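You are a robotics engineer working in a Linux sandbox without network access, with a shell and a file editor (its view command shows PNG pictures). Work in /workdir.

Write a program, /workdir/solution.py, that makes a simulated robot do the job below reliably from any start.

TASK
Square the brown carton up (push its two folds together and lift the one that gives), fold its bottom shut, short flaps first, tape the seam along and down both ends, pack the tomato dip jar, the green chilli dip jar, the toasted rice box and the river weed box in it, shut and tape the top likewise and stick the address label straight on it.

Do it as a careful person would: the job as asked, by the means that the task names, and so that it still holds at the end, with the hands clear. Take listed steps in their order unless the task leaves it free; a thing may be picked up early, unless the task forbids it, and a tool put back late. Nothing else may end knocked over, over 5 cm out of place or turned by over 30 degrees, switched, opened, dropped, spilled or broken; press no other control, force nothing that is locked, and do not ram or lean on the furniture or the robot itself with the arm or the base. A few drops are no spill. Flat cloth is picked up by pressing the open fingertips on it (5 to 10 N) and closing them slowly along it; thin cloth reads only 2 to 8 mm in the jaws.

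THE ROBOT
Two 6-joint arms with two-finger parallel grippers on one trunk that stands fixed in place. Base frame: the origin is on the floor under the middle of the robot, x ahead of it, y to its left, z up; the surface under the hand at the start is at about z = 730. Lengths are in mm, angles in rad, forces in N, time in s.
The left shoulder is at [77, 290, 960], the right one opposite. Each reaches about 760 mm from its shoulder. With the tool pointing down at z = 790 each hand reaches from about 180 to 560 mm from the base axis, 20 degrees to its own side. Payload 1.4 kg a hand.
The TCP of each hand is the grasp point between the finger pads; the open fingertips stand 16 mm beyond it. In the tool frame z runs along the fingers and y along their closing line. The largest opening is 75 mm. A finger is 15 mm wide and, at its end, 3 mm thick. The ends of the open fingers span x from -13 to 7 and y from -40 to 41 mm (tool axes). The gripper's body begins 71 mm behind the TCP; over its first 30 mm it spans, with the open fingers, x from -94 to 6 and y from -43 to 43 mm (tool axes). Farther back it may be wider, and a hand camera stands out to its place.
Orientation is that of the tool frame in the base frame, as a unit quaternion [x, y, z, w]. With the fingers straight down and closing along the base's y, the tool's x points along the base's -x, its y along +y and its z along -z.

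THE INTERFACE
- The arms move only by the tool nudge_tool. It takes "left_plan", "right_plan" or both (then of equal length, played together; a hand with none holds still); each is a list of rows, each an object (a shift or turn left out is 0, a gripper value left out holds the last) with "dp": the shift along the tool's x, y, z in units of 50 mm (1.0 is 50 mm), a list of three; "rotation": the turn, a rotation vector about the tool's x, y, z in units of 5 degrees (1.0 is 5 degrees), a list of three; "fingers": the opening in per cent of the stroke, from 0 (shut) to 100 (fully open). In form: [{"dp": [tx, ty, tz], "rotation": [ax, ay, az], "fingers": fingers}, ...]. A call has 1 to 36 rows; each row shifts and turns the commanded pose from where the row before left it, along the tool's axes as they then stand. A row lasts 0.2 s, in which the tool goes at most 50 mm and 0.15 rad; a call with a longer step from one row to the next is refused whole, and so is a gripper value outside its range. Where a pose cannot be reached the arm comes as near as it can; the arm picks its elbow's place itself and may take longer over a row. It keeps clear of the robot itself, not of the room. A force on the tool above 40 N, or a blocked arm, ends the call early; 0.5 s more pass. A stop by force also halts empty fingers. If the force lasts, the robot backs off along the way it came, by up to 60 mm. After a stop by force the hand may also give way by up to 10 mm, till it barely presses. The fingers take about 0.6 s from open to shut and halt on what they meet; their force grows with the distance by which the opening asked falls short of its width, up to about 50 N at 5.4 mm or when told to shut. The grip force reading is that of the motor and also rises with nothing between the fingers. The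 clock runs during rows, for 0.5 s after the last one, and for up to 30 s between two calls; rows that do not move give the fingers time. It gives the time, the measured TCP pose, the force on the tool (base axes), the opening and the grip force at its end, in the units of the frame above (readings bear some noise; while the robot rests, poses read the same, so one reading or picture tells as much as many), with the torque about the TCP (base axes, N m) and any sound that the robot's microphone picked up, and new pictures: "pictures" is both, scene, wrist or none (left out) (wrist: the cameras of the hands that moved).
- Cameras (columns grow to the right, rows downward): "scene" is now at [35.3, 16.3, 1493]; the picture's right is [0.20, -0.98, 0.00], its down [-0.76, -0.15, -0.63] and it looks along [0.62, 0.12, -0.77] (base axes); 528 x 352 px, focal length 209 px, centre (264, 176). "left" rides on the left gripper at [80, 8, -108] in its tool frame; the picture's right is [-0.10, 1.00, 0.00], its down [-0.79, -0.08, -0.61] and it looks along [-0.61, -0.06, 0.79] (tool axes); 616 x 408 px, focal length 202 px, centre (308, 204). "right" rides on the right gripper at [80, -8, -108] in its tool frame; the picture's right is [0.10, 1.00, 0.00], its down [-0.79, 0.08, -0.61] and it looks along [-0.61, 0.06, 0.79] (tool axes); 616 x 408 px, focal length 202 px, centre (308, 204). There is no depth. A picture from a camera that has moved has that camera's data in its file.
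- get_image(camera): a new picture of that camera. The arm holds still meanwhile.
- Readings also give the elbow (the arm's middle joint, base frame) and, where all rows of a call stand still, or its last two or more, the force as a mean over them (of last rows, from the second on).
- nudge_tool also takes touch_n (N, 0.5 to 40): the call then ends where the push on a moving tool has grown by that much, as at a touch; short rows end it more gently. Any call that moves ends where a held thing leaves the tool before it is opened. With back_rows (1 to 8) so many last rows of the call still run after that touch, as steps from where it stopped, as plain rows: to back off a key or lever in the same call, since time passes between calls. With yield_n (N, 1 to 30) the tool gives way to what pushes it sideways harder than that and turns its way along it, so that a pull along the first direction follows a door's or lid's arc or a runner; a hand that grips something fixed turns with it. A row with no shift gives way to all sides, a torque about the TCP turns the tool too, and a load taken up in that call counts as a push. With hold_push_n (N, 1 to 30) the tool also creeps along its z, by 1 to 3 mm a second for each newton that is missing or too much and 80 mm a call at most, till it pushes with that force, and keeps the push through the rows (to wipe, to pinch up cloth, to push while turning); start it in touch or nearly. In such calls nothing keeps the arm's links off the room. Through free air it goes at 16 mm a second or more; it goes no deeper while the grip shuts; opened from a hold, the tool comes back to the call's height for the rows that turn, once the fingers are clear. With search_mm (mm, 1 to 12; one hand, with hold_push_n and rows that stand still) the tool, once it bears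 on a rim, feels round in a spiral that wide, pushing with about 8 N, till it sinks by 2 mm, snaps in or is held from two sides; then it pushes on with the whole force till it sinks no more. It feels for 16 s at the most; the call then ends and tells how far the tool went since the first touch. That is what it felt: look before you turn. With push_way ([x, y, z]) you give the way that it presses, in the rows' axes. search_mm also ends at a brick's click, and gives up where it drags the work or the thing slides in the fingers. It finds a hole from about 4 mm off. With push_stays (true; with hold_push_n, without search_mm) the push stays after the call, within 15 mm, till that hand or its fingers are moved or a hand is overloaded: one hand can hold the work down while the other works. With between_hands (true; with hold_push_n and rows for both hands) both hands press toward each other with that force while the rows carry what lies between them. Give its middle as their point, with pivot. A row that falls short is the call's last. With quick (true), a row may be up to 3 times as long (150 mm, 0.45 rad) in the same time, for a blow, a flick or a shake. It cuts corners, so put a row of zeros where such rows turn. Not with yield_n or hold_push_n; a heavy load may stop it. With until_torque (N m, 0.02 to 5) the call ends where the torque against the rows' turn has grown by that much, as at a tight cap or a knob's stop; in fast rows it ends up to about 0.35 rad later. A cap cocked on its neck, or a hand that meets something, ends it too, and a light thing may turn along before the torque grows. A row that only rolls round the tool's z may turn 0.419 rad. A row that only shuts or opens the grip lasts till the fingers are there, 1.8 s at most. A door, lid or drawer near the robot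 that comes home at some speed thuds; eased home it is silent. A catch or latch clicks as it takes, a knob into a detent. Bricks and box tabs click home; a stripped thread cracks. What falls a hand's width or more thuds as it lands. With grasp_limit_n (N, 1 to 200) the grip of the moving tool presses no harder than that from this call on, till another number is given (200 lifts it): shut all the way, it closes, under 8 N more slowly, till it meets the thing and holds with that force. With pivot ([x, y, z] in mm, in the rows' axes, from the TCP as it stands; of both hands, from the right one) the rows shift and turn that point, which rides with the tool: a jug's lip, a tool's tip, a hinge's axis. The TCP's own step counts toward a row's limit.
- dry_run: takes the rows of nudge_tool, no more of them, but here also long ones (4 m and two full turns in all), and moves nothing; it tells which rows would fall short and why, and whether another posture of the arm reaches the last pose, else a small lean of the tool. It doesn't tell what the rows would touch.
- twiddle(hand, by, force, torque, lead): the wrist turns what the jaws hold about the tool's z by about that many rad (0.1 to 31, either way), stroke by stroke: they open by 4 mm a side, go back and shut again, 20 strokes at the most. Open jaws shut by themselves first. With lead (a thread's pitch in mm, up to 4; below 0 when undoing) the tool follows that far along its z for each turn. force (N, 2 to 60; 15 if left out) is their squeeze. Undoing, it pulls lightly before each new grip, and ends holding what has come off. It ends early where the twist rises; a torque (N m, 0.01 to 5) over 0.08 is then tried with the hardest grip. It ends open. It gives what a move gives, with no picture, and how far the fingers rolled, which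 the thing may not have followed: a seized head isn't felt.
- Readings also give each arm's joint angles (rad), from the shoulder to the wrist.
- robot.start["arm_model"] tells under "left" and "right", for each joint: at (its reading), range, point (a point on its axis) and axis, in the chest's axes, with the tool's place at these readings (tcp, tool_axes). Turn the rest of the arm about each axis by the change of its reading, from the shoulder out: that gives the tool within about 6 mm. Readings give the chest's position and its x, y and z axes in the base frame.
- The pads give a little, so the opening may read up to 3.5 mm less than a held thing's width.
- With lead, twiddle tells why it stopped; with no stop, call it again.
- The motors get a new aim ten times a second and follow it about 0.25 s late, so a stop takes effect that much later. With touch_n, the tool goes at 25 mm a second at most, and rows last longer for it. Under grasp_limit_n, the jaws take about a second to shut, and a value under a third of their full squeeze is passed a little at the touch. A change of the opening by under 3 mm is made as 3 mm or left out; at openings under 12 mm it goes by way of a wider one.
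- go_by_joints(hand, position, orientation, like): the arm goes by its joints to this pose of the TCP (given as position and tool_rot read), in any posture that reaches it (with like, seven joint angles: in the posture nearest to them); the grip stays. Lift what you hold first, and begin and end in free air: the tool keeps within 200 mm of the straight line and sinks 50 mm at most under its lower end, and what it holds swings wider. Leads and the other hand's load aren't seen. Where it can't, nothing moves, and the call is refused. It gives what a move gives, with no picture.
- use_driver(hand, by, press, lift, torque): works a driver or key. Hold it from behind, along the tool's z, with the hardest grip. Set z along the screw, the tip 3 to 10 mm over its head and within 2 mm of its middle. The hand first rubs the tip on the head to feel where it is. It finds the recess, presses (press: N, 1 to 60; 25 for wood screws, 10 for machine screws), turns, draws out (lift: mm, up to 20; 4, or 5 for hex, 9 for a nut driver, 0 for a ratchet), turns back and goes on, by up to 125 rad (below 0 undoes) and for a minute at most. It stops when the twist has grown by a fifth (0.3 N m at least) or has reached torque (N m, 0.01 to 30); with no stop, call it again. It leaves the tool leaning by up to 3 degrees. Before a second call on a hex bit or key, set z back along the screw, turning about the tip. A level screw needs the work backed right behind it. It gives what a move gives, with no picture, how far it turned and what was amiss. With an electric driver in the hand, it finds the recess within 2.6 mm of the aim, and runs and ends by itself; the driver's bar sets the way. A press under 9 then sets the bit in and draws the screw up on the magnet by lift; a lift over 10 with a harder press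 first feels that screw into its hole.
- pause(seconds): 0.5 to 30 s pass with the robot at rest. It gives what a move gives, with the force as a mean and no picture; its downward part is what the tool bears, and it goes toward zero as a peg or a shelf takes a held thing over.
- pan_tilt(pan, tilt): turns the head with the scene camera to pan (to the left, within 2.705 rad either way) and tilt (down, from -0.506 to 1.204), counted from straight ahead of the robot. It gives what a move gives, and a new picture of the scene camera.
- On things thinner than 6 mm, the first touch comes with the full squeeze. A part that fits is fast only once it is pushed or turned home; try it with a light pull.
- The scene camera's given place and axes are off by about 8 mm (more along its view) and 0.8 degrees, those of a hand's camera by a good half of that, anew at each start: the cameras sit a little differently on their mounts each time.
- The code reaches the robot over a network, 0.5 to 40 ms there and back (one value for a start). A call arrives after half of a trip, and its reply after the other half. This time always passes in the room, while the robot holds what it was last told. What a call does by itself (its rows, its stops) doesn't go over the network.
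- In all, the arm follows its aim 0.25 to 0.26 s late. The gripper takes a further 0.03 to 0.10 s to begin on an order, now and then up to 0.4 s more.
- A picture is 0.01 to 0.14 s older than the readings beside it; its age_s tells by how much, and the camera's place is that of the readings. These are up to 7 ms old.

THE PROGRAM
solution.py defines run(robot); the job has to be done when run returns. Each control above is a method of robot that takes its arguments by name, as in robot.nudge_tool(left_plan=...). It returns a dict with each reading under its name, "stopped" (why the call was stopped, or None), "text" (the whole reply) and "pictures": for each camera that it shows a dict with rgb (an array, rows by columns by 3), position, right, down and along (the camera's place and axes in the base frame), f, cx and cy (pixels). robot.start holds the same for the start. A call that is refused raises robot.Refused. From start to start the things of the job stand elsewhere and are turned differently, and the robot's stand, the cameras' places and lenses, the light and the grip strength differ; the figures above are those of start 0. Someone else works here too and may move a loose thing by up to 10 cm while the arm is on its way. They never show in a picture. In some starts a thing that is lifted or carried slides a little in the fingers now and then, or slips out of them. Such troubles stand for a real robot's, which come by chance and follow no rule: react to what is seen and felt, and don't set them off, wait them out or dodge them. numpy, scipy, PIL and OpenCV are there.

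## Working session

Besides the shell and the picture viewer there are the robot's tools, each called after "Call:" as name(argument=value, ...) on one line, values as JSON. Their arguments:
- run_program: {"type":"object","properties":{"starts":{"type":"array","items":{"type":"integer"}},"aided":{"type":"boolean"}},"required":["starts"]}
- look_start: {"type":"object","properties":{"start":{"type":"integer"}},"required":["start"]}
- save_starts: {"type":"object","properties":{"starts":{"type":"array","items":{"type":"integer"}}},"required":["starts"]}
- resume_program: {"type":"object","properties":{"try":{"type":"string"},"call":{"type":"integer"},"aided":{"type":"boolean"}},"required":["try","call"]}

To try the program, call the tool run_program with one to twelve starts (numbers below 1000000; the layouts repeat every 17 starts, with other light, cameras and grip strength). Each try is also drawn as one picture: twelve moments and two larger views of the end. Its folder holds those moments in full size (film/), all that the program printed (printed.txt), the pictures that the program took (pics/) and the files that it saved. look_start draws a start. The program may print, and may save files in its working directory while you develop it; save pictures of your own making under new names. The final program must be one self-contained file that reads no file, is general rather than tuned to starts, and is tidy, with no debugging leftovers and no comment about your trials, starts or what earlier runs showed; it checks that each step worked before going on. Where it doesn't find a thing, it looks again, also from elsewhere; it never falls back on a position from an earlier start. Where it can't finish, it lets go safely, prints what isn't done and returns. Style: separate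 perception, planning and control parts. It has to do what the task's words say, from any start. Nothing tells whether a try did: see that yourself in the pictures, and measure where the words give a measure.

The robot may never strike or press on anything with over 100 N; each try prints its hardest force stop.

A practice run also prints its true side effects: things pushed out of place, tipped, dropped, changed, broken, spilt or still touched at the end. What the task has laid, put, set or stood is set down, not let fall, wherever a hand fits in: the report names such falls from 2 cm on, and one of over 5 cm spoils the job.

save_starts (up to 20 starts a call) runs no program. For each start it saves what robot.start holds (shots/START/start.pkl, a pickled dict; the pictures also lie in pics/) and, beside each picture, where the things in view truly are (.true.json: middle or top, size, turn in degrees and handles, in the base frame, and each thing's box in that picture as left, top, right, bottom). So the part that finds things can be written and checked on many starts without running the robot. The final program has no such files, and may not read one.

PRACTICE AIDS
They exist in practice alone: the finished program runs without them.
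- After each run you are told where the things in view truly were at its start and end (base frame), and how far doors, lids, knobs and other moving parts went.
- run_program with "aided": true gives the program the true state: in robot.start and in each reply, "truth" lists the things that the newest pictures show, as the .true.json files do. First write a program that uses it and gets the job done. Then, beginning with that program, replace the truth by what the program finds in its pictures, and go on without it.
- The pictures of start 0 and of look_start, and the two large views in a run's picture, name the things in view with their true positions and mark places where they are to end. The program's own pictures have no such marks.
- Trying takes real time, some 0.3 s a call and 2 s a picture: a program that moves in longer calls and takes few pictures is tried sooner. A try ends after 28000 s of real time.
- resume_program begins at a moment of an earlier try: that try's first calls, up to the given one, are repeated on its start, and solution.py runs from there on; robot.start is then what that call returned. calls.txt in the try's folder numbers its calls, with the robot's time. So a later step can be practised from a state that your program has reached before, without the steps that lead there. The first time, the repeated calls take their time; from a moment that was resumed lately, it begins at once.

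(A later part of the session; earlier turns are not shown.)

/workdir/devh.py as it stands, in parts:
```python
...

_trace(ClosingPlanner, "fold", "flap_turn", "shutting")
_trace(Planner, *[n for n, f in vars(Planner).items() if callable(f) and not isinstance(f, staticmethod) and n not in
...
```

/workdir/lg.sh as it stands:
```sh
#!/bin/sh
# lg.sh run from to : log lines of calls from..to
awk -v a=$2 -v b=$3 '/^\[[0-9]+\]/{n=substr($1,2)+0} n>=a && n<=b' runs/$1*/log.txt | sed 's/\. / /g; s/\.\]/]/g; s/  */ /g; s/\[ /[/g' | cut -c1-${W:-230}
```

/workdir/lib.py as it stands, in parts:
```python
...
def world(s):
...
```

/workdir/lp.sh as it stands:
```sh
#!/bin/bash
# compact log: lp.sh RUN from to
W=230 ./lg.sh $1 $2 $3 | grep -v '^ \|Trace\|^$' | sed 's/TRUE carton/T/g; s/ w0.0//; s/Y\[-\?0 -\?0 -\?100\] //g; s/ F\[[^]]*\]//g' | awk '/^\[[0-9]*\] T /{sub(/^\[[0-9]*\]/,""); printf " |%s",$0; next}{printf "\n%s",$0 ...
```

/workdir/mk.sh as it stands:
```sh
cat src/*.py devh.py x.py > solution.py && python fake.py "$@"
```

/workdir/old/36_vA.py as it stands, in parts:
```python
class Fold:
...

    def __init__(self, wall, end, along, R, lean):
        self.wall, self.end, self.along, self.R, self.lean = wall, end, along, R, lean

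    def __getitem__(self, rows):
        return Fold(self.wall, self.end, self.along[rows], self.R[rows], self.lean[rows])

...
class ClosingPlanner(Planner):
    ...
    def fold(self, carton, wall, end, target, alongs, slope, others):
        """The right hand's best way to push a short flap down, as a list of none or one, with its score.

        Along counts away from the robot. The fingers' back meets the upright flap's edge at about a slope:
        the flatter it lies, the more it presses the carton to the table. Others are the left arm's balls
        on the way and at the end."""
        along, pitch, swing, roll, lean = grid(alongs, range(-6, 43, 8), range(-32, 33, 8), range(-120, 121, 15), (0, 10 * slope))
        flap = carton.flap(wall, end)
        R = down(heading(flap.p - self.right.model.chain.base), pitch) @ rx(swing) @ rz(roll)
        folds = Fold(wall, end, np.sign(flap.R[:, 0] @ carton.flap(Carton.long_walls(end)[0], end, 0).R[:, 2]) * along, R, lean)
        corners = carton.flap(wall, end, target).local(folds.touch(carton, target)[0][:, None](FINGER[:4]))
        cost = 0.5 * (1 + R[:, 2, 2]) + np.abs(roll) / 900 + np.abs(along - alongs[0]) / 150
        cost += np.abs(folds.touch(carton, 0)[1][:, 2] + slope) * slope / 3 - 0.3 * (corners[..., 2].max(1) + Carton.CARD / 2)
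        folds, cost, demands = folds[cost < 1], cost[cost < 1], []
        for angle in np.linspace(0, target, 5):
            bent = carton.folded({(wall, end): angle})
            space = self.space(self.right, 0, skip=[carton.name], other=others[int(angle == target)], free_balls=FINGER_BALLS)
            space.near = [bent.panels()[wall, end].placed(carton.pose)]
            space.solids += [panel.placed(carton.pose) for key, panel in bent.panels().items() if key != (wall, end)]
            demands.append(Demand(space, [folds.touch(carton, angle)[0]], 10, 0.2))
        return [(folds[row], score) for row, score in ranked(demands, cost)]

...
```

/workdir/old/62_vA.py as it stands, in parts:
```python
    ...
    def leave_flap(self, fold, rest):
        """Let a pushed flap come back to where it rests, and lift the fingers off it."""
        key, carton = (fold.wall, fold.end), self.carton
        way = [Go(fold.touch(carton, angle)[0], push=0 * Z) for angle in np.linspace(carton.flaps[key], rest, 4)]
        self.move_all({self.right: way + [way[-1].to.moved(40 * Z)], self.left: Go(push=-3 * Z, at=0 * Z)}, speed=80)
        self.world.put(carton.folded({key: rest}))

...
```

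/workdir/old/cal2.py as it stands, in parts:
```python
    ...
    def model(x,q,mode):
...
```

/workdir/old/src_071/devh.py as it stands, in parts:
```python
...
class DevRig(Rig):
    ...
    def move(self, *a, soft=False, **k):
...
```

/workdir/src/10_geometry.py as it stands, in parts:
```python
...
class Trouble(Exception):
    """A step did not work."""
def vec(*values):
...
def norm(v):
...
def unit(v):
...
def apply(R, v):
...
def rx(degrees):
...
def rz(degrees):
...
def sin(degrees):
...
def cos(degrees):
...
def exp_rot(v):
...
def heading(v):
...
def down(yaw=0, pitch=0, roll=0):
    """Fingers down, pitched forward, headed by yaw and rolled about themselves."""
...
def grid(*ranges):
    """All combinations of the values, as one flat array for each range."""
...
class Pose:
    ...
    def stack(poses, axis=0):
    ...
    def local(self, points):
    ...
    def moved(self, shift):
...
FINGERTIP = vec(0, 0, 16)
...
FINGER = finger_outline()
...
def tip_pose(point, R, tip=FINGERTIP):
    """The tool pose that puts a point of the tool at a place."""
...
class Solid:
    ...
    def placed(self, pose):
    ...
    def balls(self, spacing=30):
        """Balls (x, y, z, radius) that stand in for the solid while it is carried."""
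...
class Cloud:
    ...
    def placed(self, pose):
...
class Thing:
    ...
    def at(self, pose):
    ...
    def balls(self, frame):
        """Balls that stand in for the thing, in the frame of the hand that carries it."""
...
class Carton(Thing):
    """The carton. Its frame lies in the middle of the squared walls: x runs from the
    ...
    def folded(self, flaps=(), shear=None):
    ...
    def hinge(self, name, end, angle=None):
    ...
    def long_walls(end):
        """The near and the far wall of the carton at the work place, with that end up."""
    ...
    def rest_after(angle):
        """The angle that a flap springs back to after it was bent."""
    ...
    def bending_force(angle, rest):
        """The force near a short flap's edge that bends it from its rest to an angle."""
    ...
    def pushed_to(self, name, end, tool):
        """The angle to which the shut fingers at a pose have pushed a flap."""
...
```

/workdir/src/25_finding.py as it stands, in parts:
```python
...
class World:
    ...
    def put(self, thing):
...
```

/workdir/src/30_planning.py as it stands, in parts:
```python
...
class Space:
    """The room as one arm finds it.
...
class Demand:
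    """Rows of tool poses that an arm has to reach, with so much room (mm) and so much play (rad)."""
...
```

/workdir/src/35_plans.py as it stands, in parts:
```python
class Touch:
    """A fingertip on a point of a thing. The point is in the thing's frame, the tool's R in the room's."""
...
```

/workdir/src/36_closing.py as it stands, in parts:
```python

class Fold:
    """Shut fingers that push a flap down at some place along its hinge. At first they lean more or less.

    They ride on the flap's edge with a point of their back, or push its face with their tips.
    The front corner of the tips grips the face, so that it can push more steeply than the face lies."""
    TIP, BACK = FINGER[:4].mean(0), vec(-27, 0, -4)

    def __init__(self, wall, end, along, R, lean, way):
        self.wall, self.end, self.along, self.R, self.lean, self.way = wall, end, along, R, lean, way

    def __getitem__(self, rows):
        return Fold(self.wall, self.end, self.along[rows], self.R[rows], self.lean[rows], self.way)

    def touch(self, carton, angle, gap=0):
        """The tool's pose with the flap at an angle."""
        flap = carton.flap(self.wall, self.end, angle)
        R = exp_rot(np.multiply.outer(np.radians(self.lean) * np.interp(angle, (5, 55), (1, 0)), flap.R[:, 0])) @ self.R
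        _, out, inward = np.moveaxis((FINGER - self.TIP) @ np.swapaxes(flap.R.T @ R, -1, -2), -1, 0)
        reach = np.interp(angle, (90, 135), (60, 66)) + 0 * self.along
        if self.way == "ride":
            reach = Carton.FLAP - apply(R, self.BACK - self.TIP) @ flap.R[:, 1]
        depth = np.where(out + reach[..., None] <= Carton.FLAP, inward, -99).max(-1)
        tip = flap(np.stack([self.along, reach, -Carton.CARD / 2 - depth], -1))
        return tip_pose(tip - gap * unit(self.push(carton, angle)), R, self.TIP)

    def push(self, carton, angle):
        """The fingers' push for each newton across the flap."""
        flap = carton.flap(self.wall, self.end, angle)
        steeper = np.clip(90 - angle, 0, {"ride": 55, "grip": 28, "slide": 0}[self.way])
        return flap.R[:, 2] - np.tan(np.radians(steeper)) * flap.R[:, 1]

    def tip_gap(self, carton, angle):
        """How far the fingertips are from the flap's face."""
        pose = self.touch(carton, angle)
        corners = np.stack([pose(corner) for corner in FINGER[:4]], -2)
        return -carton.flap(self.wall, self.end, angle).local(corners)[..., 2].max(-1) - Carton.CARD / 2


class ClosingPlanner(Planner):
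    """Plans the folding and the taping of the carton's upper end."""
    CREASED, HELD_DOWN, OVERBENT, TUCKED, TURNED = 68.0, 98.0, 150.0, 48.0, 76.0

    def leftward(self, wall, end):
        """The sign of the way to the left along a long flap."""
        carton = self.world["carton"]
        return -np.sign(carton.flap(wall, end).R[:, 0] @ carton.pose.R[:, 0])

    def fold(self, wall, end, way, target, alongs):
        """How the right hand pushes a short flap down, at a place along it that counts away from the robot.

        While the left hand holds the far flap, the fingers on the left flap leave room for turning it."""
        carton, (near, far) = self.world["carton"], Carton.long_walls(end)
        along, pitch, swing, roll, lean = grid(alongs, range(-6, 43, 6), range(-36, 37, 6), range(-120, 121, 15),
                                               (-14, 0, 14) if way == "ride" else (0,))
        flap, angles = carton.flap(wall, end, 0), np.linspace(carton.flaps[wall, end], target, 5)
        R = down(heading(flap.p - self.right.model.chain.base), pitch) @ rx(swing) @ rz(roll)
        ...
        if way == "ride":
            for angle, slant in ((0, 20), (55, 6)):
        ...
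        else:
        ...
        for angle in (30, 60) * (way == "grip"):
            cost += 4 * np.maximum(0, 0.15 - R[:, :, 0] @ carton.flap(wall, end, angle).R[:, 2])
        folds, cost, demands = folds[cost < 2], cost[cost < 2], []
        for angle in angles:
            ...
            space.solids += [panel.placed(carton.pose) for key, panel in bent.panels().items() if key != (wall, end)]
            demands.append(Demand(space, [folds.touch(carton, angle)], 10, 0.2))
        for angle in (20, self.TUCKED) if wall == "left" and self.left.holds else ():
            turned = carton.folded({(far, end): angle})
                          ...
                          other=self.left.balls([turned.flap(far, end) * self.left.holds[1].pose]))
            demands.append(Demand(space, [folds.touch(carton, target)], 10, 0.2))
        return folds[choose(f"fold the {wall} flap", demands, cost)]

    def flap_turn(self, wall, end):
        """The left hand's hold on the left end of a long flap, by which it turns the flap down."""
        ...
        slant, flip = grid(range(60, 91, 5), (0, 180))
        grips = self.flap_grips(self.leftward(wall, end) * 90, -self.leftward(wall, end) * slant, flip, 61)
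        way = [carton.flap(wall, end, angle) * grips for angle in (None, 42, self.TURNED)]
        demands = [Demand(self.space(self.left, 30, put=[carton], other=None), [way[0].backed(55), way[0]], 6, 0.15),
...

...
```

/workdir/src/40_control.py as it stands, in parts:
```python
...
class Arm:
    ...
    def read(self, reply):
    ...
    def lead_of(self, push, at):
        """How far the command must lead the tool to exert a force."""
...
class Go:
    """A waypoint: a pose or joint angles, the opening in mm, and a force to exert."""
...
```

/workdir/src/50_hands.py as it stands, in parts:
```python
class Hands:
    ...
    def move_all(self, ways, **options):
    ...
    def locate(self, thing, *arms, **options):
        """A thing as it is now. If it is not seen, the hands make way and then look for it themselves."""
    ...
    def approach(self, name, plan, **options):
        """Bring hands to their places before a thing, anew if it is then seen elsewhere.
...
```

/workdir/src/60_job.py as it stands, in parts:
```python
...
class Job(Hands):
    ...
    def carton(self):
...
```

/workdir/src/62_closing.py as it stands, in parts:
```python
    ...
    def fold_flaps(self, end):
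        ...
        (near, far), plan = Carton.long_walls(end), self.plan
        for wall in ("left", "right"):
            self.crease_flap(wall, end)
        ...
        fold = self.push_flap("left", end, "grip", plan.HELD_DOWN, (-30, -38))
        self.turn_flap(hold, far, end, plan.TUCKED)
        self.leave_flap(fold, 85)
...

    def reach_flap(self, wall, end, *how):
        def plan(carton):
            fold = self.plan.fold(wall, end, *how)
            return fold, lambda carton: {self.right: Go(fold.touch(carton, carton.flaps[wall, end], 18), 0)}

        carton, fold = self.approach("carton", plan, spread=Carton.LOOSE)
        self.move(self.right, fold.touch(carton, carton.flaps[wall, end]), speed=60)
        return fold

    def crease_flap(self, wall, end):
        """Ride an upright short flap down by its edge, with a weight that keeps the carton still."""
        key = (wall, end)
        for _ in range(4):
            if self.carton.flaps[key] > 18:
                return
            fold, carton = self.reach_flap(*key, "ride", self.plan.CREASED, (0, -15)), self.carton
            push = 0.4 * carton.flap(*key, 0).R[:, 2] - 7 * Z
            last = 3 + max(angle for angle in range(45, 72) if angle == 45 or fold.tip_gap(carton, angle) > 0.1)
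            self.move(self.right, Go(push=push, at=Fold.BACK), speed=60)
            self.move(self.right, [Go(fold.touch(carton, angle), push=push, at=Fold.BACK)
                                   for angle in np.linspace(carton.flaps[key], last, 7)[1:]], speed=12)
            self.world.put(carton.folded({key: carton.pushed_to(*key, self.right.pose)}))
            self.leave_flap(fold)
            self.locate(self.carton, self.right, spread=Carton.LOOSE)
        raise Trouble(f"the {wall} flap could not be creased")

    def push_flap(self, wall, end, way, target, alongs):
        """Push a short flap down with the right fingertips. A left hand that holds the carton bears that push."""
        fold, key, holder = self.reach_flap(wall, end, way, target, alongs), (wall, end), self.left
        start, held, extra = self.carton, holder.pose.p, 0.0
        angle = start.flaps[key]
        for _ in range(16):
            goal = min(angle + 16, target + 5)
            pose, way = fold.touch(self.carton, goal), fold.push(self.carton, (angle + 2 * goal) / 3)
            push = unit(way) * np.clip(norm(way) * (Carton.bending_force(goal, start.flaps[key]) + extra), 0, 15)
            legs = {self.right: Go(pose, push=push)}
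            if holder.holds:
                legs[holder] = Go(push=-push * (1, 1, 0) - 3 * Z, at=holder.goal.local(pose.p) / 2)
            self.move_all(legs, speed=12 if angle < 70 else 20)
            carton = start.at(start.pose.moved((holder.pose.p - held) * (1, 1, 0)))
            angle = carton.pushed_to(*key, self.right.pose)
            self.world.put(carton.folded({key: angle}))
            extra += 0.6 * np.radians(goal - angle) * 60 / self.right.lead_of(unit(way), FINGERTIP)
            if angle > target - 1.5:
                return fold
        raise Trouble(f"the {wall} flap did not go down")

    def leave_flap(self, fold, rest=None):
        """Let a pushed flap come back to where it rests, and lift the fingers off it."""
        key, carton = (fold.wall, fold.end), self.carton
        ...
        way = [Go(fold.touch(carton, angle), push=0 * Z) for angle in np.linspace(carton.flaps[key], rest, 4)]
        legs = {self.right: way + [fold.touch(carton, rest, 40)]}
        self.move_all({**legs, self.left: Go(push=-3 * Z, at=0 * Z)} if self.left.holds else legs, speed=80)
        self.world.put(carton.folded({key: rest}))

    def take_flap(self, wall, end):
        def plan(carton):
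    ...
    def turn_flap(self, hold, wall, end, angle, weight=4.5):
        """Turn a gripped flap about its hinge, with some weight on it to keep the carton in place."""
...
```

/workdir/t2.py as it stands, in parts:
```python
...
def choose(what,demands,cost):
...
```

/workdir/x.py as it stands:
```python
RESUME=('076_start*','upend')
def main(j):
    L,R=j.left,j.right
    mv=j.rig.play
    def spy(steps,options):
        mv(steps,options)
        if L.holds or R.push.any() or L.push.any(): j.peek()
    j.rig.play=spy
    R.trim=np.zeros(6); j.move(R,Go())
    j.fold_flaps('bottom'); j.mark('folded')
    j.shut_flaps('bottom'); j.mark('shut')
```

```bash
cd /workdir; ./lp.sh 088 201 225 | cut -c1-200 | head -24
```

```text
 | T [496 -159 854] yaw -51 sh 85 Bb=-8
[202] R [443 -107 926] lag[1 5 9] p[0 -0 -7] | T [498 -164 854] yaw -51 sh 86 Bb=-8 Lb=53
[204] R [432 -84 992] lag[0 0 0]
[206] find ['right'] carton [501 -172 853] yaw -51 Y[-1 0 -100] sh 87 Bb=-8 Bt=-3 Lb=25 | moved [9 -11 0] | T [506 -173 854] yaw -51 sh 87 Bb=-8 Lb=25
[206] plan fold 0.1s Fold(left 0.0 z[18 10 -98] x[-70 -68 -20])
[207] R [442 -101 966] lag[-0 -0 3]
[210] find ['right'] carton [503 -173 855] yaw -51 Y[-1 0 -100] sh 87 Bb=-9 Lb=23 | moved [1 -1 2] | T [506 -173 854] yaw -51 sh 87 Bb=-8 Lb=25
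[211] R [441 -100 967] lag[0 0 4]
[212] R [440 -101 970] lag[0 1 2]
[213] R [441 -101 974] lag[-0 1 -3]
[214] R [440 -100 974] lag[1 -0 -3]
[215] R [447 -108 960] lag[0 -2 -3]
[216] R [457 -130 945] lag[-1 8 5] p[1 -2 -4] | T [517 -189 854] yaw -50 sh 87 Bb=-8 Lb=27
[218] R [460 -136 924] lag[7 -1 7] p[0 -0 -4] | T [526 -202 854] yaw -49 sh 86 Bb=-8 Lb=27
[220] R [463 -139 908] lag[9 -4 2] p[-0 0 -4] | T [534 -212 854] yaw -48 sh 86 Bb=-8 Lb=25
[222] R [463 -139 899] lag[10 -6 -7] p[-0 0 -5] | T [536 -215 854] yaw -48 sh 86 Bb=-8 Lb=25
[224] R [463 -138 900] lag[10 -7 -11] p[-1 1 -6] | T [536 -215 854] yaw -48 sh 86 Bb=-8 Lb=25
```

```bash
cd /workdir; for r in 085 086 087; do grep -h "^\[2[2-4][0-9]\].* R .*F\[" runs/${r}_start5/log.txt | sed 's/\. / /g; s/\.\]/]/g; s/  */ /g; s/\[ /[/g' | sed 's/L \[.*w2\.[0-9]//' | head -9 | cut -c1-120; echo; done; grep -h "^\[2[0-9][0-9]\]" runs/082_start5/log.txt | grep -A1 "R .*F\[" | sed 's/\. / /g; s/\.\]/]/g; s/  */ /g; s/\[ /[/g' | sed 's/L \[.*w2\.[0-9]//' | tail -32 | cut -c1-120; grep "plan fold" runs/082_start5/log.txt
```

```text
[221] R [576 -304 968] lag[-2 2 -3] p[-0 -0 -6] F[2 0 8] w0.0
[223]  R [563 -285 962] lag[-3 5 -2] p[-0 1 -6] F[0 -1 7] w0.0
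[225]  R [543 -258 938] lag[7 -10 14] p[-1 1 -6] F[2 1 5] w0.0
[227]  R [539 -248 925] lag[-5 5 -1] p[-1 2 -4] F[3 -2 4] w0.0
[229]  R [543 -246 925] lag[-13 7 -9] p[-1 1 -5] F[3 -3 7] w0.0
[231]  R [543 -246 924] lag[-13 9 -9] p[-1 2 -7] F[3 -3 7] w0.0
[233]  R [548 -246 922] lag[-18 9 -8] p[-1 2 -9] F[2 -5 8] w0.0
[235]  R [550 -247 922] lag[-21 9 -7] p[-1 2 -10] F[4 -5 10] w0.0
[237]  R [551 -247 921] lag[-22 9 -6] p[-2 3 -12] F[5 -5 12] w0.0

[229] R [580 -272 968] lag[0 1 3] p[-0 0 -7] F[0 -1 6] w0.0
[231] R [546 -226 928] lag[4 0 13] p[-0 0 -7] F[-0 -0 2] w0.0
[233]  R [547 -227 926] lag[-8 21 -7] p[-1 2 -6] F[5 -4 7] w0.0
[235]  R [546 -227 925] lag[-7 22 -9] p[-1 2 -7] F[0 -8 6] w0.0
[237]  R [547 -227 926] lag[-8 22 -11] p[-2 2 -8] F[3 -5 9] w0.0
[239]  R [550 -226 927] lag[-11 20 -11] p[-2 3 -10] F[4 -5 11] w0.0
[241]  R [552 -225 926] lag[-12 19 -9] p[-2 4 -11] F[1 -7 12] w0.0
[243]  R [552 -225 927] lag[-13 19 -10] p[-3 4 -13] F[4 -7 12] w0.0
[245]  R [552 -226 927] lag[-12 20 -9] p[-3 5 -14] F[4 -8 12] w0.0

[227] R [620 -252 964] lag[-3 1 1] p[-0 0 -7] F[-1 -0 6] w0.0
[229] R [581 -210 925] lag[4 8 14] p[-0 0 -7] F[0 -2 4] w0.0
[231]  R [582 -211 925] lag[-8 26 -6] p[-1 2 -5] F[2 -6 7] w0.0
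[233]  R [582 -211 926] lag[-8 26 -7] p[-2 2 -6] F[2 -6 7] w0.0
[235]  R [582 -211 926] lag[-7 26 -5] p[-2 3 -7] F[1 -6 7] w0.0
[237]  R [582 -211 926] lag[-8 26 -6] p[-2 3 -8] F[2 -6 9] w0.0
[239]  R [583 -210 927] lag[-8 25 -7] p[-3 4 -9] F[4 -7 9] w0.0
[241]  R [584 -210 927] lag[-8 25 -5] p[-3 4 -10] F[2 -8 9] w0.0
[243]  R [584 -210 928] lag[-9 25 -6] p[-3 5 -11] F[4 -8 10] w0.0

[207] TRUE carton [518 -187 854] yaw -53 Y[-0 0 -100] sh 85 Bb=-8 Lb=34
[208] R [462 -128 920] lag[-10 9 0] p[1 -1 -6] F[-1 0 6] w0.0
[209] TRUE carton [518 -188 854] yaw -53 Y[-0 0 -100] sh 85 Fb=-3 Bb=-8 Lb=54
[210] R [455 -119 911] lag[1 -7 -11] p[-0 0 -6] F[-1 1 5] w0.0
[211] TRUE carton [519 -189 854] yaw -53 Y[0 0 -100] sh 86 Bb=-8 Lb=60
[212] R [452 -114 907] lag[4 -12 -16] p[-1 1 -6] F[1 2 7] w0.0
[213] TRUE carton [519 -190 854] yaw -53 Y[0 0 -100] sh 86 Bb=-8 Lb=63
[214] R [452 -113 907] lag[4 -13 -17] p[-1 1 -8] F[0 0 13] w0.0
[215] TRUE carton [519 -190 854] yaw -53 Y[0 -0 -100] sh 86 Bb=-8 Lb=63
[216] R [452 -112 908] lag[4 -14 -18] p[-1 2 -11] F[0 1 14] w0.0
[217] TRUE carton [519 -190 854] yaw -53 Y[0 -0 -100] sh 86 Bb=-8 Lb=63
[218] R [451 -110 907] lag[5 -15 -17] p[-2 2 -13] F[-1 1 16] w0.0
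[219] TRUE carton [519 -190 854] yaw -53 Y[0 0 -100] sh 86 Bb=-8 Lb=64
[220] R [450 -110 907] lag[5 -16 -17] p[-2 3 -15] F[-1 1 16] w0.0
[221] TRUE carton [519 -190 854] yaw -53 Y[0 0 -100] sh 86 Bb=-8 Lb=64
--
[239]  R [500 -155 931] lag[-2 7 6] p[1 -2 -3] F[-1 1 1] w0.0
[240] TRUE carton [550 -231 854] yaw -53 Y[-0 -0 -100] sh 97 Bb=-14 Lb=45
[241]  R [507 -162 916] lag[-2 3 -5] p[0 -1 -5] F[2 1 8] w0.0
[242] TRUE carton [550 -231 854] yaw -53 Y[0 -0 -100] sh 97 Bb=-14 Lb=68
[243]  R [503 -159 906] lag[1 -1 -7] p[-0 0 -6] F[-2 1 6] w0.0
[244] TRUE carton [544 -223 854] yaw -53 Y[0 -0 -100] sh 93 Bb=-14 Lb=82
[245]  R [499 -155 885] lag[5 -5 5] p[-1 2 -8] F[-2 -1 6] w0.0
[246] TRUE carton [541 -220 854] yaw -53 Y[0 -0 -100] sh 92 Bb=-15 Lb=119
[247]  R [499 -151 867] lag[1 -3 1] p[-3 4 -6] F[5 -4 6] w0.0
[248] TRUE carton [531 -208 854] yaw -54 Y[0 -0 -100] sh 86 Bb=-14 Lb=136
[249]  R [495 -149 861] lag[-3 5 -7] p[-4 6 -4] F[5 -8 6] w0.0
[250] TRUE carton [527 -206 854] yaw -55 Y[0 -0 -100] sh 86 Bb=-14 Lb=143
[251]  R [495 -149 861] lag[-5 6 -9] p[-5 7 -4] F[6 -9 7] w0.0
[252] TRUE carton [527 -206 854] yaw -55 Y[0 0 -100] sh 86 Bb=-14 Lb=143
[253]  R [495 -149 861] lag[-6 6 -9] p[-5 8 -4] F[7 -10 8] w0.0
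[254] TRUE carton [526 -206 854] yaw -55 Y[0 -0 -100] sh 86 Bb=-14 Lb=144
[192] plan fold 0.5s Fold(left 0.0 z[ -7.  43. -90.] x[-97.  17.  16.])
[234] plan fold 0.2s Fold(left 20.0 z[ 16.   7. -98.] x[-92.  37. -12.])
```

```bash
cd /workdir; python3 - <<'E'
p='src/36_closing.py'; s=open(p).read()
a=s.index("class Fold:"); b=s.index("class ClosingPlanner")
s=s[:a]+'''class Fold:
    """Shut fingers that push a short flap down at some place along its hinge. At first they lean more or less.

    Their backs ride on the flap's edge till it lies so flat that their tips reach its face."""
    TIP, BACK = FINGER[:4].mean(0), vec(-27, 0, -4)

    def __init__(self, wall, end, along, R, lean, reach):
        self.wall, self.end, self.along, self.R, self.lean, self.reach = wall, end, along, R, lean, reach

    def __getitem__(self, rows):
        return Fold(self.wall, self.end, self.along[rows], self.R[rows], self.lean[rows], self.reach)

    def touch(self, carton, angle, gap=0):
        """The tool's pose with the flap at an angle, and its push for each newton across the flap."""
        flap = carton.flap(self.wall, self.end, angle)
        R = exp_rot(np.multiply.outer(np.radians(self.lean) * np.interp(angle, (5, 55), (1, 0)), flap.R[:, 0])) @ self.R
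        _, out, inward = np.moveaxis((FINGER - self.TIP) @ np.swapaxes(flap.R.T @ R, -1, -2), -1, 0)
        reach = np.interp(angle, (90, 135), (self.reach, 66))
        deeper, depth, higher = (np.where(out + reach + d <= Carton.FLAP, inward, -99).max(-1) for d in (-3, 0, 3))
        tip = flap(np.stack(np.broadcast_arrays(self.along, reach, -Carton.CARD / 2 - depth), -1))
        push = flap.R[:, 2] - np.clip((deeper - higher) / 6, 0, 3)[..., None] * (angle < 80) * flap.R[:, 1]
        return tip_pose(tip - gap * unit(push), R, self.TIP), push

    def tip_gap(self, carton, angle):
        """How far the fingertips are from the flap's face."""
        pose = self.touch(carton, angle)[0]
        corners = np.stack([pose(corner) for corner in FINGER[:4]], -2)
        return -carton.flap(self.wall, self.end, angle).local(corners)[..., 2].max(-1) - Carton.CARD / 2


'''+s[b:]
s=s.replace("CREASED, HELD_DOWN, OVERBENT, TUCKED, TURNED = 68.0, 98.0, 150.0, 48.0, 76.0","CREASED, HELD_DOWN, OVERBENT = 68.0, 97.0, 150.0\n    SPREAD, TUCKED, TURNED = -22.0, 48.0, 76.0")
a=s.index("    def fold(self"); b=s.index("        folds, cost, demands =")
s=s[:a]+'''    def fold(self, wall, end, target, alongs):
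        """How the right hand pushes a short flap down, at a place along it that counts away from the robot.

        With no hand to hold the carton, the fingers lie so flat that they press it to the table.
        Fingers that hold the flap down leave room for turning the far flap."""
        carton, (near, far), alone = self.world["carton"], Carton.long_walls(end), not self.left.holds
        along, pitch, swing, roll, lean = grid(alongs, range(-6, 43, 6), range(-36, 37, 6), range(-120, 121, 15),
                                               (0,) if target == self.HELD_DOWN else (-14, 0, 14))
        flap, angles = carton.flap(wall, end, 0), np.linspace(carton.flaps[wall, end], target, 5)
        R = down(heading(flap.p - self.right.model.chain.base), pitch) @ rx(swing) @ rz(roll)
        folds = Fold(wall, end, np.sign(flap.R[:, 0] @ carton.flap(near, end, 0).R[:, 2]) * along, R, lean, 48 if alone else 59)
        cost = 0.5 * (1 + R[:, 2, 2]) + np.abs(roll) / 900 + np.abs(along - alongs[0]) / 60 + np.abs(lean) / 200
        cost += 0.3 * (not alone) * folds.tip_gap(carton, target)
        for angle, slant in ((0, 20), (55, 6)) * (target != self.HELD_DOWN):
            back = apply(folds.touch(carton, angle)[0].R, unit(vec(-1, 0, 1)))
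            cost += (1 if alone else 0.3) * norm(back - (sin(slant) * flap.R[:, 2] - cos(slant) * Z))
'''+s[b:]
s=s.replace("[folds.touch(carton, angle)], 10","[folds.touch(carton, angle)[0]], 10").replace("[folds.touch(carton, target)], 10","[folds.touch(carton, target)[0]], 10")
s=s.replace("""(20, self.TUCKED) if wall == "left" and self.left.holds else ():""","(20, self.TUCKED) * (target == self.HELD_DOWN):")
s=s.replace("for angle in (None, 42, self.TURNED)]","for angle in (None, 42, self.TURNED, self.SPREAD * (wall == Carton.long_walls(end)[1]))]")
open(p,'w').write(s)
p='src/62_closing.py'; s=open(p).read()
a=s.index("        for wall in (\"left\", \"right\"):"); b=s.index("        self.turn_flap(hold, far, end, plan.TUCKED)")
s=s[:a]+'''        self.crease_flap("left", end)
        hold = self.take_flap(far, end)
        self.turn_flap(hold, far, end, plan.SPREAD)
        self.leave_flap(self.push_flap("right", end, plan.OVERBENT, (56, 48)))
        fold = self.push_flap("left", end, plan.HELD_DOWN, (-30, -38))
'''+s[b:]
s=s.replace("carton.flaps[wall, end], 18), 0)}","carton.flaps[wall, end], 18)[0], 0)}").replace("fold.touch(carton, carton.flaps[wall, end]), speed=60","fold.touch(carton, carton.flaps[wall, end])[0], speed=60")
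s=s.replace('*key, "ride", self','*key, self').replace("Go(fold.touch(carton, angle), push","Go(fold.touch(carton, angle)[0], push").replace("[fold.touch(carton, rest, 40)]","[fold.touch(carton, rest, 40)[0]]")
a=s.index("    def push_flap"); b=s.index("            carton = start.at(")
s=s[:a]+'''    def push_flap(self, wall, end, target, alongs):
        """Push a short flap down with the right hand, while the left one holds the carton and bears that push."""
        fold, key, holder = self.reach_flap(wall, end, target, alongs), (wall, end), self.left
        start, held, extra = self.carton, holder.pose.p, 0.0
        angle = start.flaps[key]
        for _ in range(16):
            goal = min(angle + 16, target + 5)
            pose, way = fold.touch(self.carton, goal)[0], fold.touch(self.carton, (angle + 2 * goal) / 3)[1]
            push = unit(way) * np.clip(norm(way) * (Carton.bending_force(goal, start.flaps[key]) + extra), 0, 15)
            self.move_all({self.right: Go(pose, push=push),
                           holder: Go(push=-push * (1, 1, 0) - 4.5 * Z, at=holder.goal.local(pose.p) / 2)}, speed=20)
'''+s[b:]
s=s.replace("self.left: Go(push=-3 * Z, at=0 * Z)","self.left: Go(push=-4.5 * Z, at=0 * Z)")
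open(p,'w').write(s)
E
./mk.sh 5 2>&1 | tail -5; grep -n "plan fold\|plan flap" /tmp/fk/log5.txt
```

```text
5 2s ok calls 287
2:[192] plan fold 0.2s Fold(left 0.0 z[ 52. -38. -77.] x[ 63. -44.  64.])
13:[200] plan flap_turn 0.0s Hold(left <[-90.  61.   0.] x[  -9. -100.    0.] z[100.  -9.   0.]> 30)
22:[207] plan fold 0.3s Fold(right -56.0 z[ 37.  25. -89.] x[ 42. -91.  -8.])
50:[233] plan fold 0.6s Fold(left -30.0 z[  7.  28. -96.] x[-67. -70. -25.])
81:[262] plan flap_turn 0.0s Hold(left <[90. 61.  0.] x[ 17. -98.   0.] z[-98. -17.   0.]> 30)
```

```bash
cd /workdir; python3 - <<'E'
p='src/36_closing.py'; s=open(p).read()
s=s.replace("vec(-27, 0, -4)","vec(-22, 0, 2)").replace("along, R, lean, reach):","along, R, lean):").replace("self.lean, self.reach = wall, end, along, R, lean, reach","self.lean = wall, end, along, R, lean").replace("self.lean[rows], self.reach)","self.lean[rows])").replace(", R, lean, 48 if alone else 59)",", R, lean)")
s=s.replace("""        reach = np.interp(angle, (90, 135), (self.reach, 66))
        deeper, depth, higher = (np.where(out + reach + d <=""","""        riding = Carton.FLAP - np.maximum(6, apply(R, self.BACK - self.TIP) @ flap.R[:, 1])
        reach = riding + (np.interp(angle, (90, 135), (59, 66)) - riding) * np.interp(angle, (50, 70), (0, 1))
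        deeper, depth, higher = (np.where(out + reach[..., None] + d <=""").replace("np.stack(np.broadcast_arrays(self.along, reach, -Carton.CARD / 2 - depth), -1)","np.stack([self.along, reach, -Carton.CARD / 2 - depth], -1)")
open(p,'w').write(s)
E
./mk.sh 5 2>&1 | tail -5; grep -n "plan fold\|plan flap" /tmp/fk/log5.txt
```

```text
5 2s ok calls 287
2:[192] plan fold 0.2s Fold(left 0.0 z[ -7.  32. -95.] x[-52.  80.  31.])
13:[200] plan flap_turn 0.0s Hold(left <[-90.  61.   0.] x[  -9. -100.    0.] z[100.  -9.   0.]> 30)
22:[207] plan fold 0.2s Fold(right -56.0 z[ 37.  25. -89.] x[ 42. -91.  -8.])
50:[233] plan fold 0.5s Fold(left -30.0 z[  7.  28. -96.] x[-67. -70. -25.])
81:[262] plan flap_turn 0.0s Hold(left <[90. 61.  0.] x[ 17. -98.   0.] z[-98. -17.   0.]> 30)
```

Call:
resume_program(try="076_start5", call=191, aided=true)

```text
start 5: the program ran to its end; ended at 281 s after 68 calls; force stops 0; side effects: carton right is still touched; carton back bottom is still touched; carton right bottom is still touched; picture: runs/089_start5/film.png
truly, at the start (base frame, mm): brown carton middle [442.0, -131.0, 732.0], turned -83.0 degrees; tomato dip jar middle [474.0, 133.0, 763.0], turned -75.0 degrees; brown carton inside top [400.0, -136.0, 808.0], turned -83.0 degrees; green chilli dip jar middle [381.0, 132.0, 763.0], turned -157.0 degrees; toasted rice box middle [627.0, 25.0, 750.0], turned 73.0 degrees; river weed box middle [582.0, 121.0, 747.0], turned -123.0 degrees; address label middle [736.0, 132.0, 805.0], turned -97.0 degrees; brown carton left bottom flap middle [356.0, -112.0, 738.0], turned to 0.0 degrees (shut 90.0, open 0.0); brown carton front bottom flap middle [356.0, -142.0, 732.0], turned to 0.0 degrees (shut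 90.0, open 0.0); brown carton left wall middle [438.0, -101.0, 738.0], turned to 2.0 degrees (shut 90.0, open 0.0); brown carton back bottom flap middle [376.0, -291.0, 741.0], turned to 0.0 degrees (shut 90.0, open 0.0); black die middle [516.0, 440.0, 742.0], turned -90.0 degrees; brass die middle [516.0, 360.0, 742.0], turned -90.0 degrees; brown carton back wall middle [461.0, -280.0, 741.0], turned to 178.0 degrees (shut 90.0, open 0.0); brown carton left top flap middle [520.0, -91.0, 738.0], turned to 0.0 degrees (shut 90.0, open 0.0); brown carton front top flap middle [528.0, -120.0, 732.0], turned to 0.0 degrees (shut 90.0, open 0.0)
truly, at the end (base frame, mm): brown carton middle [484.0, -222.0, 862.0], turned -47.0 degrees; tomato dip jar middle [464.0, 170.0, 763.0], turned -75.0 degrees; brown carton inside top [539.0, -168.0, 904.0], turned -47.0 degrees; green chilli dip jar middle [381.0, 132.0, 763.0], turned -157.0 degrees; toasted rice box middle [627.0, 25.0, 750.0], turned 73.0 degrees; river weed box middle [582.0, 121.0, 747.0], turned -123.0 degrees; address label middle [736.0, 132.0, 805.0], turned -97.0 degrees; brown carton back top flap middle [594.0, -116.0, 774.0], turned to -0.0 degrees (shut 90.0, open 0.0); brown carton back wall middle [593.0, -114.0, 861.0], turned to 88.5 degrees (shut 90.0, open 0.0); brown carton right bottom flap middle [588.0, -221.0, 890.0], turned to 118.7 degrees (shut 90.0, open 0.0); brown carton right top flap middle [612.0, -248.0, 782.0], turned to 0.0 degrees (shut 90.0, open 0.0); brown carton right wall middle [612.0, -246.0, 865.0], turned to 91.5 degrees (shut 90.0, open 0.0); brown carton front top flap middle [485.0, -224.0, 776.0], turned to 0.2 degrees (shut 90.0, open 0.0); brown carton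 back bottom flap middle [601.0, -103.0, 945.0], turned to -19.7 degrees (shut 90.0, open 0.0); brown carton left bottom flap middle [475.0, -98.0, 938.0], turned to 23.2 degrees (shut 90.0, open 0.0); brown carton left top flap middle [466.0, -92.0, 776.0], turned to 0.0 degrees (shut 90.0, open 0.0)
truly, parts that move: brown carton left bottom flap turns from 90 (shut) to 0 (open) degrees: 0 at the start, 0 to 51.2 on the way, 23.2 at the end; brown carton front bottom flap turns from 90 (shut) to 0 (open) degrees: 0 at the start, -4.7 to 0 on the way, -1.4 at the end; brown carton left wall turns from 90 (shut) to 0 (open) degrees: 2 at the start, 2 to 93 on the way, 91.5 at the end; brown carton back bottom flap turns from 90 (shut) to 0 (open) degrees: 0 at the start, -19.9 to 0 on the way, -19.7 at the end; brown carton back wall turns from 90 (shut) to 0 (open) degrees: 178 at the start, 87 to 178 on the way, 88.5 at the end; brown carton left top flap turns from 90 (shut) to 0 (open) degrees: 0 at the start, 0 to 0 on the way, 0 at the end; brown carton front top flap turns from 90 (shut) to 0 (open) degrees: 0 at the start, -0.2 to 0.2 on the way, 0.2 at the end; brown carton right bottom flap turns from 90 (shut) to 0 (open) degrees: -0 at the start, -0 to 124.3 on the way, 118.7 at the end
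[259] !! Trouble('a move ended early: stopped in row 6 (left hand): the arm was blocked; the commanded pose is now the measured one') fold_flaps:2346 push_flap:2392 move_all:1983 move:1784 spy:2606 play:2520 play:1847
calls 259
```

```bash
cd /workdir; ./lp.sh 089 212 265 | cut -c1-230 | head -30
```

```text
[212] find ['left'] carton [492 -161 853] yaw -52 sh 86 Bb=-8 Bt=-4 Lb=24 | moved [-1 -1 -1] | T [497 -161 854] yaw -52 sh 86 Bb=-8 Lb=24
[213] L [488 -14 968] lag[-1 -2 -3] w29.6
[214] L [486 -16 963] lag[1 0 2] w29.6
[215] L [485 -17 963] lag[2 1 2] w29.6
[216] L [488 -16 964] lag[-1 0 0] w29.6
[217] L [521 -59 962] lag[-0 -0 -2] w29.6
[218] L [521 -60 962] lag[-1 1 -3] w2.6
[219] L [537 -49 962] lag[-5 -2 -7] p[-0 -0 -4] w2.6 | T [503 -159 858] yaw -51 Y[-4 -3 -100] sh 84 Bb=-17 Lb=24
[220] plan fold 0.2s Fold(right -56.0 z[38 25 -89] x[41 -91 -8])
[221] R [628 -251 975] lag[2 -0 -5] | T [503 -159 858] yaw -51 Y[-4 -3 -100] sh 84 Bb=-17 Lb=24
[224] find ['right'] carton [501 -161 855] yaw -51 Y[-4 -3 -100] sh 84 Bb=-19 Lb=22 | moved [9 1 3] | T [503 -159 858] yaw -51 Y[-4 -3 -100] sh 84 Bb=-17 Lb=24
[225] R [642 -248 971] lag[2 1 -0] | T [503 -159 858] yaw -51 Y[-4 -3 -100] sh 84 Bb=-17 Lb=24
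[227] R [646 -246 976] lag[-3 -0 -6] | T [503 -159 858] yaw -51 Y[-4 -3 -100] sh 84 Bb=-17 Lb=24
[229] R [643 -247 964] lag[1 1 6] | T [503 -159 858] yaw -51 Y[-4 -3 -100] sh 84 Bb=-17 Lb=24
[231] R [644 -247 967] lag[-0 -0 3] | T [503 -159 858] yaw -51 Y[-4 -3 -100] sh 84 Bb=-17 Lb=24
[233] R [638 -237 956] lag[-2 0 1] | T [503 -159 858] yaw -51 Y[-4 -3 -100] sh 84 Bb=-17 Lb=24
[235] L [537 -49 963] lag[-5 -1 -8] p[1 -2 -4] w2.6 R [628 -219 953] lag[-2 -1 2] p[-1 2 -2] | T [497 -148 858] yaw -51 Y[-4 -3 -100] sh 79 Rb=15 Bb=-18 Lb=24
[237] L [537 -50 963] lag[-5 -1 -7] p[2 -2 -4] w2.6 R [614 -197 942] lag[-1 -6 5] p[-2 2 -2] | T [495 -146 857] yaw -51 Y[-3 -3 -100] sh 78 Fb=-3 Rb=35 Bb=-18 Lb=24
[239] L [537 -49 963] lag[-6 -1 -7] p[2 -2 -4] w2.6 R [604 -197 932] lag[-2 10 1] p[-2 2 -3] | T [490 -135 857] yaw -52 Y[-4 -3 -100] sh 74 Fb=-5 Rb=44 Bb=-18 Lb=24
[241] L [537 -49 962] lag[-6 -2 -7] p[2 -2 -4] w2.6 R [603 -193 929] lag[-7 16 -6] p[-2 2 -5] | T [491 -134 857] yaw -51 Y[-4 -3 -100] sh 74 Fb=-5 Rb=51 Bb=-18 Lb=24
[243] L [538 -49 963] lag[-7 -2 -7] p[2 -2 -4] w2.6 R [604 -193 929] lag[-9 18 -10] p[-2 2 -6] | T [491 -134 857] yaw -51 Y[-4 -3 -100] sh 74 Fb=-5 Rb=51 Bb=-18 Lb=24
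[245] L [538 -49 963] lag[-7 -2 -7] p[2 -2 -4] w2.6 R [604 -192 929] lag[-9 18 -10] p[-2 2 -7] | T [491 -134 857] yaw -51 Y[-3 -2 -100] sh 74 Fb=-5 Rb=52 Bb=-18 Lb=24
[247] L [538 -48 962] lag[-7 -3 -6] p[2 -2 -4] w2.6 R [603 -192 927] lag[-8 18 -9] p[-2 2 -8] | T [493 -135 856] yaw -51 Y[-2 -2 -100] sh 74 Fb=-4 Rb=54 Bb=-19 Lb=24
[249] L [539 -48 962] lag[-7 -3 -7] p[2 -3 -4] w2.6 R [601 -192 922] lag[-6 19 -6] p[-2 3 -9] | T [498 -144 855] yaw -51 Y[-1 -1 -100] sh 78 Rb=63 Bb=-20 Bt=4 Lb=23
[251] L [539 -48 962] lag[-7 -3 -7] p[2 -2 -4] w2.6 R [596 -193 911] lag[-2 21 -1] p[-2 2 -10] | T [507 -159 855] yaw -51 Y[-1 -1 -100] sh 85 Rb=79 Bb=-20 Bt=5 Lb=23
[253] L [538 -49 963] lag[-6 -2 -8] p[1 -0 -4] w2.6 R [546 -179 846] lag[46 9 52] p[-1 0 -11] | T [514 -174 856] yaw -52 Y[-2 -2 -100] sh 91 Rb=114 Bb=-19 Lb=23
[255] L [542 -45 966] lag[-11 -5 -10] p[-4 6 -4] w2.6 R [545 -183 813] lag[48 6 43] p[4 -6 -9] | T [523 -176 857] yaw -50 Y[-3 -3 -100] sh 93 Rb=116 Bb=-18 Lb=23
[257] L [546 -42 966] lag[-14 -8 -11] p[-5 8 -4] w2.8 R [555 -185 805] lag[46 5 44] p[5 -8 -8] | T [529 -175 859] yaw -48 Y[-5 -4 -100] sh 93 Rb=124 Bb=-18 Lb=23
[259] STOP stopped in row 6 (left hand): the arm was blocked; the commanded pose is now the measured one
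```

```bash
cd /workdir
python3 - <<'E'
p='src/36_closing.py'; s=open(p).read()
a=s.index("class Fold:"); b=s.index("    def flap_turn")
s=s[:a]+'''class Fold:
    """Shut fingertips on the face of a short flap, at some place along its hinge."""
    TIP = FINGER[:4].mean(0)

    def __init__(self, wall, end, along, R):
        self.wall, self.end, self.along, self.R = wall, end, along, R

    def pose(self, carton, angle, gap=0):
        """The tool's pose with the flap at an angle."""
        flap = carton.flap(self.wall, self.end, angle)
        depth = (apply(np.swapaxes(self.R, -1, -2), flap.R[:, 2]) @ (FINGER[:4] - self.TIP).T).max(-1)
        place = np.broadcast_arrays(self.along, np.interp(angle, (90, 135), (55, 64)), -Carton.CARD / 2 - depth - gap)
        return tip_pose(flap(np.stack(place, -1)), self.R, self.TIP)


class ClosingPlanner(Planner):
    """Plans the folding and the taping of the carton's upper end."""
    CREASED, HELD_DOWN, OVERBENT, TUCKED, TURNED = 92.0, 97.0, 150.0, 48.0, 76.0

    def leftward(self, wall, end):
        """The sign of the way to the left along a long flap."""
        carton = self.world["carton"]
        return -np.sign(carton.flap(wall, end).R[:, 0] @ carton.pose.R[:, 0])

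    def flap_aims(self, wall, end, alongs):
        """Places along a short flap, which count away from the robot, with tool turns and their costs."""
        carton = self.world["carton"]
        along, pitch, swing, roll = grid(alongs, range(-6, 43, 6), range(-36, 37, 6), range(-120, 121, 15))
        flap, away = carton.flap(wall, end, 0), carton.flap(Carton.long_walls(end)[0], end, 0).R[:, 2]
        R = down(heading(flap.p - self.right.model.chain.base), pitch) @ rx(swing) @ rz(roll)
        cost = 0.5 * (1 + R[:, 2, 2]) + np.abs(roll) / 900 + np.abs(along - alongs[0]) / 60
        return np.sign(flap.R[:, 0] @ away) * along, R, cost

    def bent_demand(self, wall, end, angle, poses):
        """The right hand's fingers may touch a flap at an angle, and nothing else."""
        carton = self.world["carton"].folded({(wall, end): angle})
        panels = {key: panel.placed(carton.pose) for key, panel in carton.panels().items()}
        space = self.space(self.right, 0, skip=[carton.name])
        space.near = [panels.pop((wall, end))]
        space.solids += panels.values()
        return Demand(space, [poses], 10, 0.2)

    def crease(self, wall, end):
        """The flat end of the right fingertips across the edge of a short flap, which they take down by weight alone."""
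        carton = self.world["carton"]
        along, R, cost = self.flap_aims(wall, end, (0,))
        inward = carton.flap(wall, end, 0).R[:, 2]
        cost += 2 * np.abs(R[:, :, 1] @ inward) + 4 * np.abs(R[:, 2, 0])
        touch = Touch(np.column_stack([along, 0 * along + Carton.FLAP, 0 * along - Carton.CARD / 2]), R, Fold.TIP)
        demands = [self.bent_demand(wall, end, angle, touch.pose(carton.flap(wall, end, angle)))
                   for angle in np.linspace(carton.flaps[wall, end], self.CREASED, 4)]
        row = choose(f"crease the {wall} flap", demands, cost)
        return Touch(touch.point[row], R[row], touch.tip)

    def fold(self, wall, end, target, alongs):
        """How the right hand pushes a creased flap further. If it is to hold it, it leaves room for turning the far flap."""
        carton, far = self.world["carton"], Carton.long_walls(end)[1]
        along, R, cost = self.flap_aims(wall, end, alongs)
        folds = Fold(wall, end, along, R)
        demands = [self.bent_demand(wall, end, angle, folds.pose(carton, angle))
                   for angle in np.linspace(carton.flaps[wall, end], target, 5)]
        for angle in (20, self.TUCKED) * (target == self.HELD_DOWN):
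            turned = carton.folded({(far, end): angle})
            space = Space(self.right.model, 0, [turned.panels()[far, end].placed(carton.pose)],
                          other=self.left.balls([turned.flap(far, end) * self.left.holds[1].pose]))
            demands.append(Demand(space, [folds.pose(carton, target)], 10, 0.2))
        row = choose(f"fold the {wall} flap", demands, cost)
        return Fold(wall, end, along[row], R[row])

'''+s[b:]
s=s.replace("(None, 42, self.TURNED, self.SPREAD * (wall == Carton.long_walls(end)[1]))","(None, 42, self.TURNED)").replace("self.leftward(wall, end) * 90, -self.leftward(wall, end) * slant, flip, 61)","self.leftward(wall, end) * 85, -self.leftward(wall, end) * slant, flip, 60)")
open(p,'w').write(s)
p='src/62_closing.py'; s=open(p).read()
a=s.index("        self.crease_flap(\"left\", end)"); b=s.index("        self.turn_flap(hold, far, end, plan.TUCKED)")
s=s[:a]+'''        self.crease_flap("left", end)
        self.crease_flap("right", end)
        hold = self.take_flap(far, end)
        self.leave_flap(self.push_flap("right", end, plan.OVERBENT, (52, 44)))
        fold = self.push_flap("left", end, plan.HELD_DOWN, (-30, -38))
'''+s[b:]
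a=s.index("    def reach_flap"); b=s.index("    def take_flap")
s=s[:a]+'''    def crease_flap(self, wall, end):
        """Take a short flap down by its edge. A push from straight above neither slides the carton nor shears it."""
        key, arm = (wall, end), self.right

        def plan(carton):
            touch = self.plan.crease(*key)
            return touch, lambda carton: {arm: Go(touch.pose(carton.flap(*key), 15 * Z), 0)}

        def along_arc(angles, weight):
            return [Go(touch.pose(carton.flap(*key, angle)), push=-weight(angle) * Z, at=touch.tip) for angle in angles]

        for _ in range(4):
            if self.carton.flaps[key] > 38:
                return
            carton, touch = self.approach("carton", plan, spread=Carton.LOOSE)
            start, rest = carton.flaps[key], Carton.rest_after(self.plan.CREASED)
            weight = lambda angle: np.interp(angle - start, (0, 30), (6.5 if start < 10 else 2, 6.5))
            self.move(arm, [touch.pose(carton.flap(*key)), *along_arc([start], weight)], speed=50)
            self.move(arm, along_arc(np.linspace(start, self.plan.CREASED, 10)[1:], weight), speed=14)
            back = along_arc(np.linspace(self.plan.CREASED, rest, 5)[1:], lambda angle: (angle - rest) / 14)
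            self.move(arm, [*back, touch.pose(carton.flap(*key, rest), 30 * Z)], speed=70)
            self.locate(self.world.put(carton.folded({key: rest})), arm, spread=Carton.LOOSE)
        raise Trouble(f"the {wall} flap could not be creased")

    def push_flap(self, wall, end, target, alongs):
        """Push a creased flap further with the right hand, while the left one holds the carton and bears that push."""
        key, arm, holder = (wall, end), self.right, self.left

        def plan(carton):
            fold = self.plan.fold(*key, target, alongs)
            return fold, lambda carton: {arm: Go(fold.pose(carton, carton.flaps[key], 15), 0)}

        start, fold = self.approach("carton", plan, spread=Carton.LOOSE)
        angle, held, extra = start.flaps[key], holder.pose.p, 0.0
        self.move(arm, fold.pose(start, angle), speed=60)
        for _ in range(20):
            goal = min(angle + 13, target + 5)
            pose, way = fold.pose(self.carton, goal), start.flap(*key, (angle + 2 * goal) / 3).R[:, 2]
            push = way * np.clip(Carton.bending_force(goal, start.flaps[key]) + extra, 0, 15)
            self.move_all({arm: Go(pose, push=push),
                           holder: Go(push=-push * (1, 1, 0) - 4.5 * Z, at=holder.goal.local(pose.p) / 2)}, speed=25)
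            carton = start.at(start.pose.moved((holder.pose.p - held) * (1, 1, 0)))
            angle = carton.pushed_to(*key, arm.pose)
            self.world.put(carton.folded({key: angle}))
            extra += 0.5 * np.radians(goal - angle) * 60 / arm.lead_of(way, FINGERTIP)
            if angle > target - 1.5:
                return fold
        raise Trouble(f"the {wall} flap did not go down")

    def leave_flap(self, fold, rest=None):
        """Let a pushed flap come back to where it rests, and lift the fingers off it."""
        key, carton = (fold.wall, fold.end), self.carton
        rest = rest or Carton.rest_after(carton.flaps[key])
        way = [Go(fold.pose(carton, angle), push=0 * Z) for angle in np.linspace(carton.flaps[key], rest, 4)]
        self.move_all({self.right: way + [fold.pose(carton, rest, 40)], self.left: Go(push=-4.5 * Z, at=0 * Z)}, speed=80)
        self.world.put(carton.folded({key: rest}))

'''+s[b:]
open(p,'w').write(s)
s=open('devh.py').read().replace('"fold", "flap_turn"','"crease", "fold", "flap_turn"'); open('devh.py','w').write(s)
E
./mk.sh 5 2>&1 | tail -5; grep -n "plan fold\|plan flap\|plan crea" /tmp/fk/log5.txt
```

```text
5 3s ok calls 291
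2:[192] plan crease 0.0s Touch([ 0.  75.  -1.8] z[  9.   5. -99.] x[ 51. -86.  -0.])
14:[201] plan crease 0.0s Touch([-0.  75.  -1.8] z[ 31.   3. -95.] x[-56.  81. -15.])
26:[210] plan flap_turn 0.0s Hold(left <[-85.  60.   0.] x[  -9. -100.    0.] z[100.  -9.   0.]> 30)
33:[215] plan fold 0.3s Fold(right -52.0 z[ 35.  35. -87.] x[ 45. -88. -17.])
59:[239] plan fold 0.8s Fold(left -30.0 z[  1.  37. -93.] x[-67. -69. -28.])
88:[266] plan flap_turn 0.0s Hold(left <[85. 60.  0.] x[ 17. -98.   0.] z[-98. -17.   0.]> 30)
```

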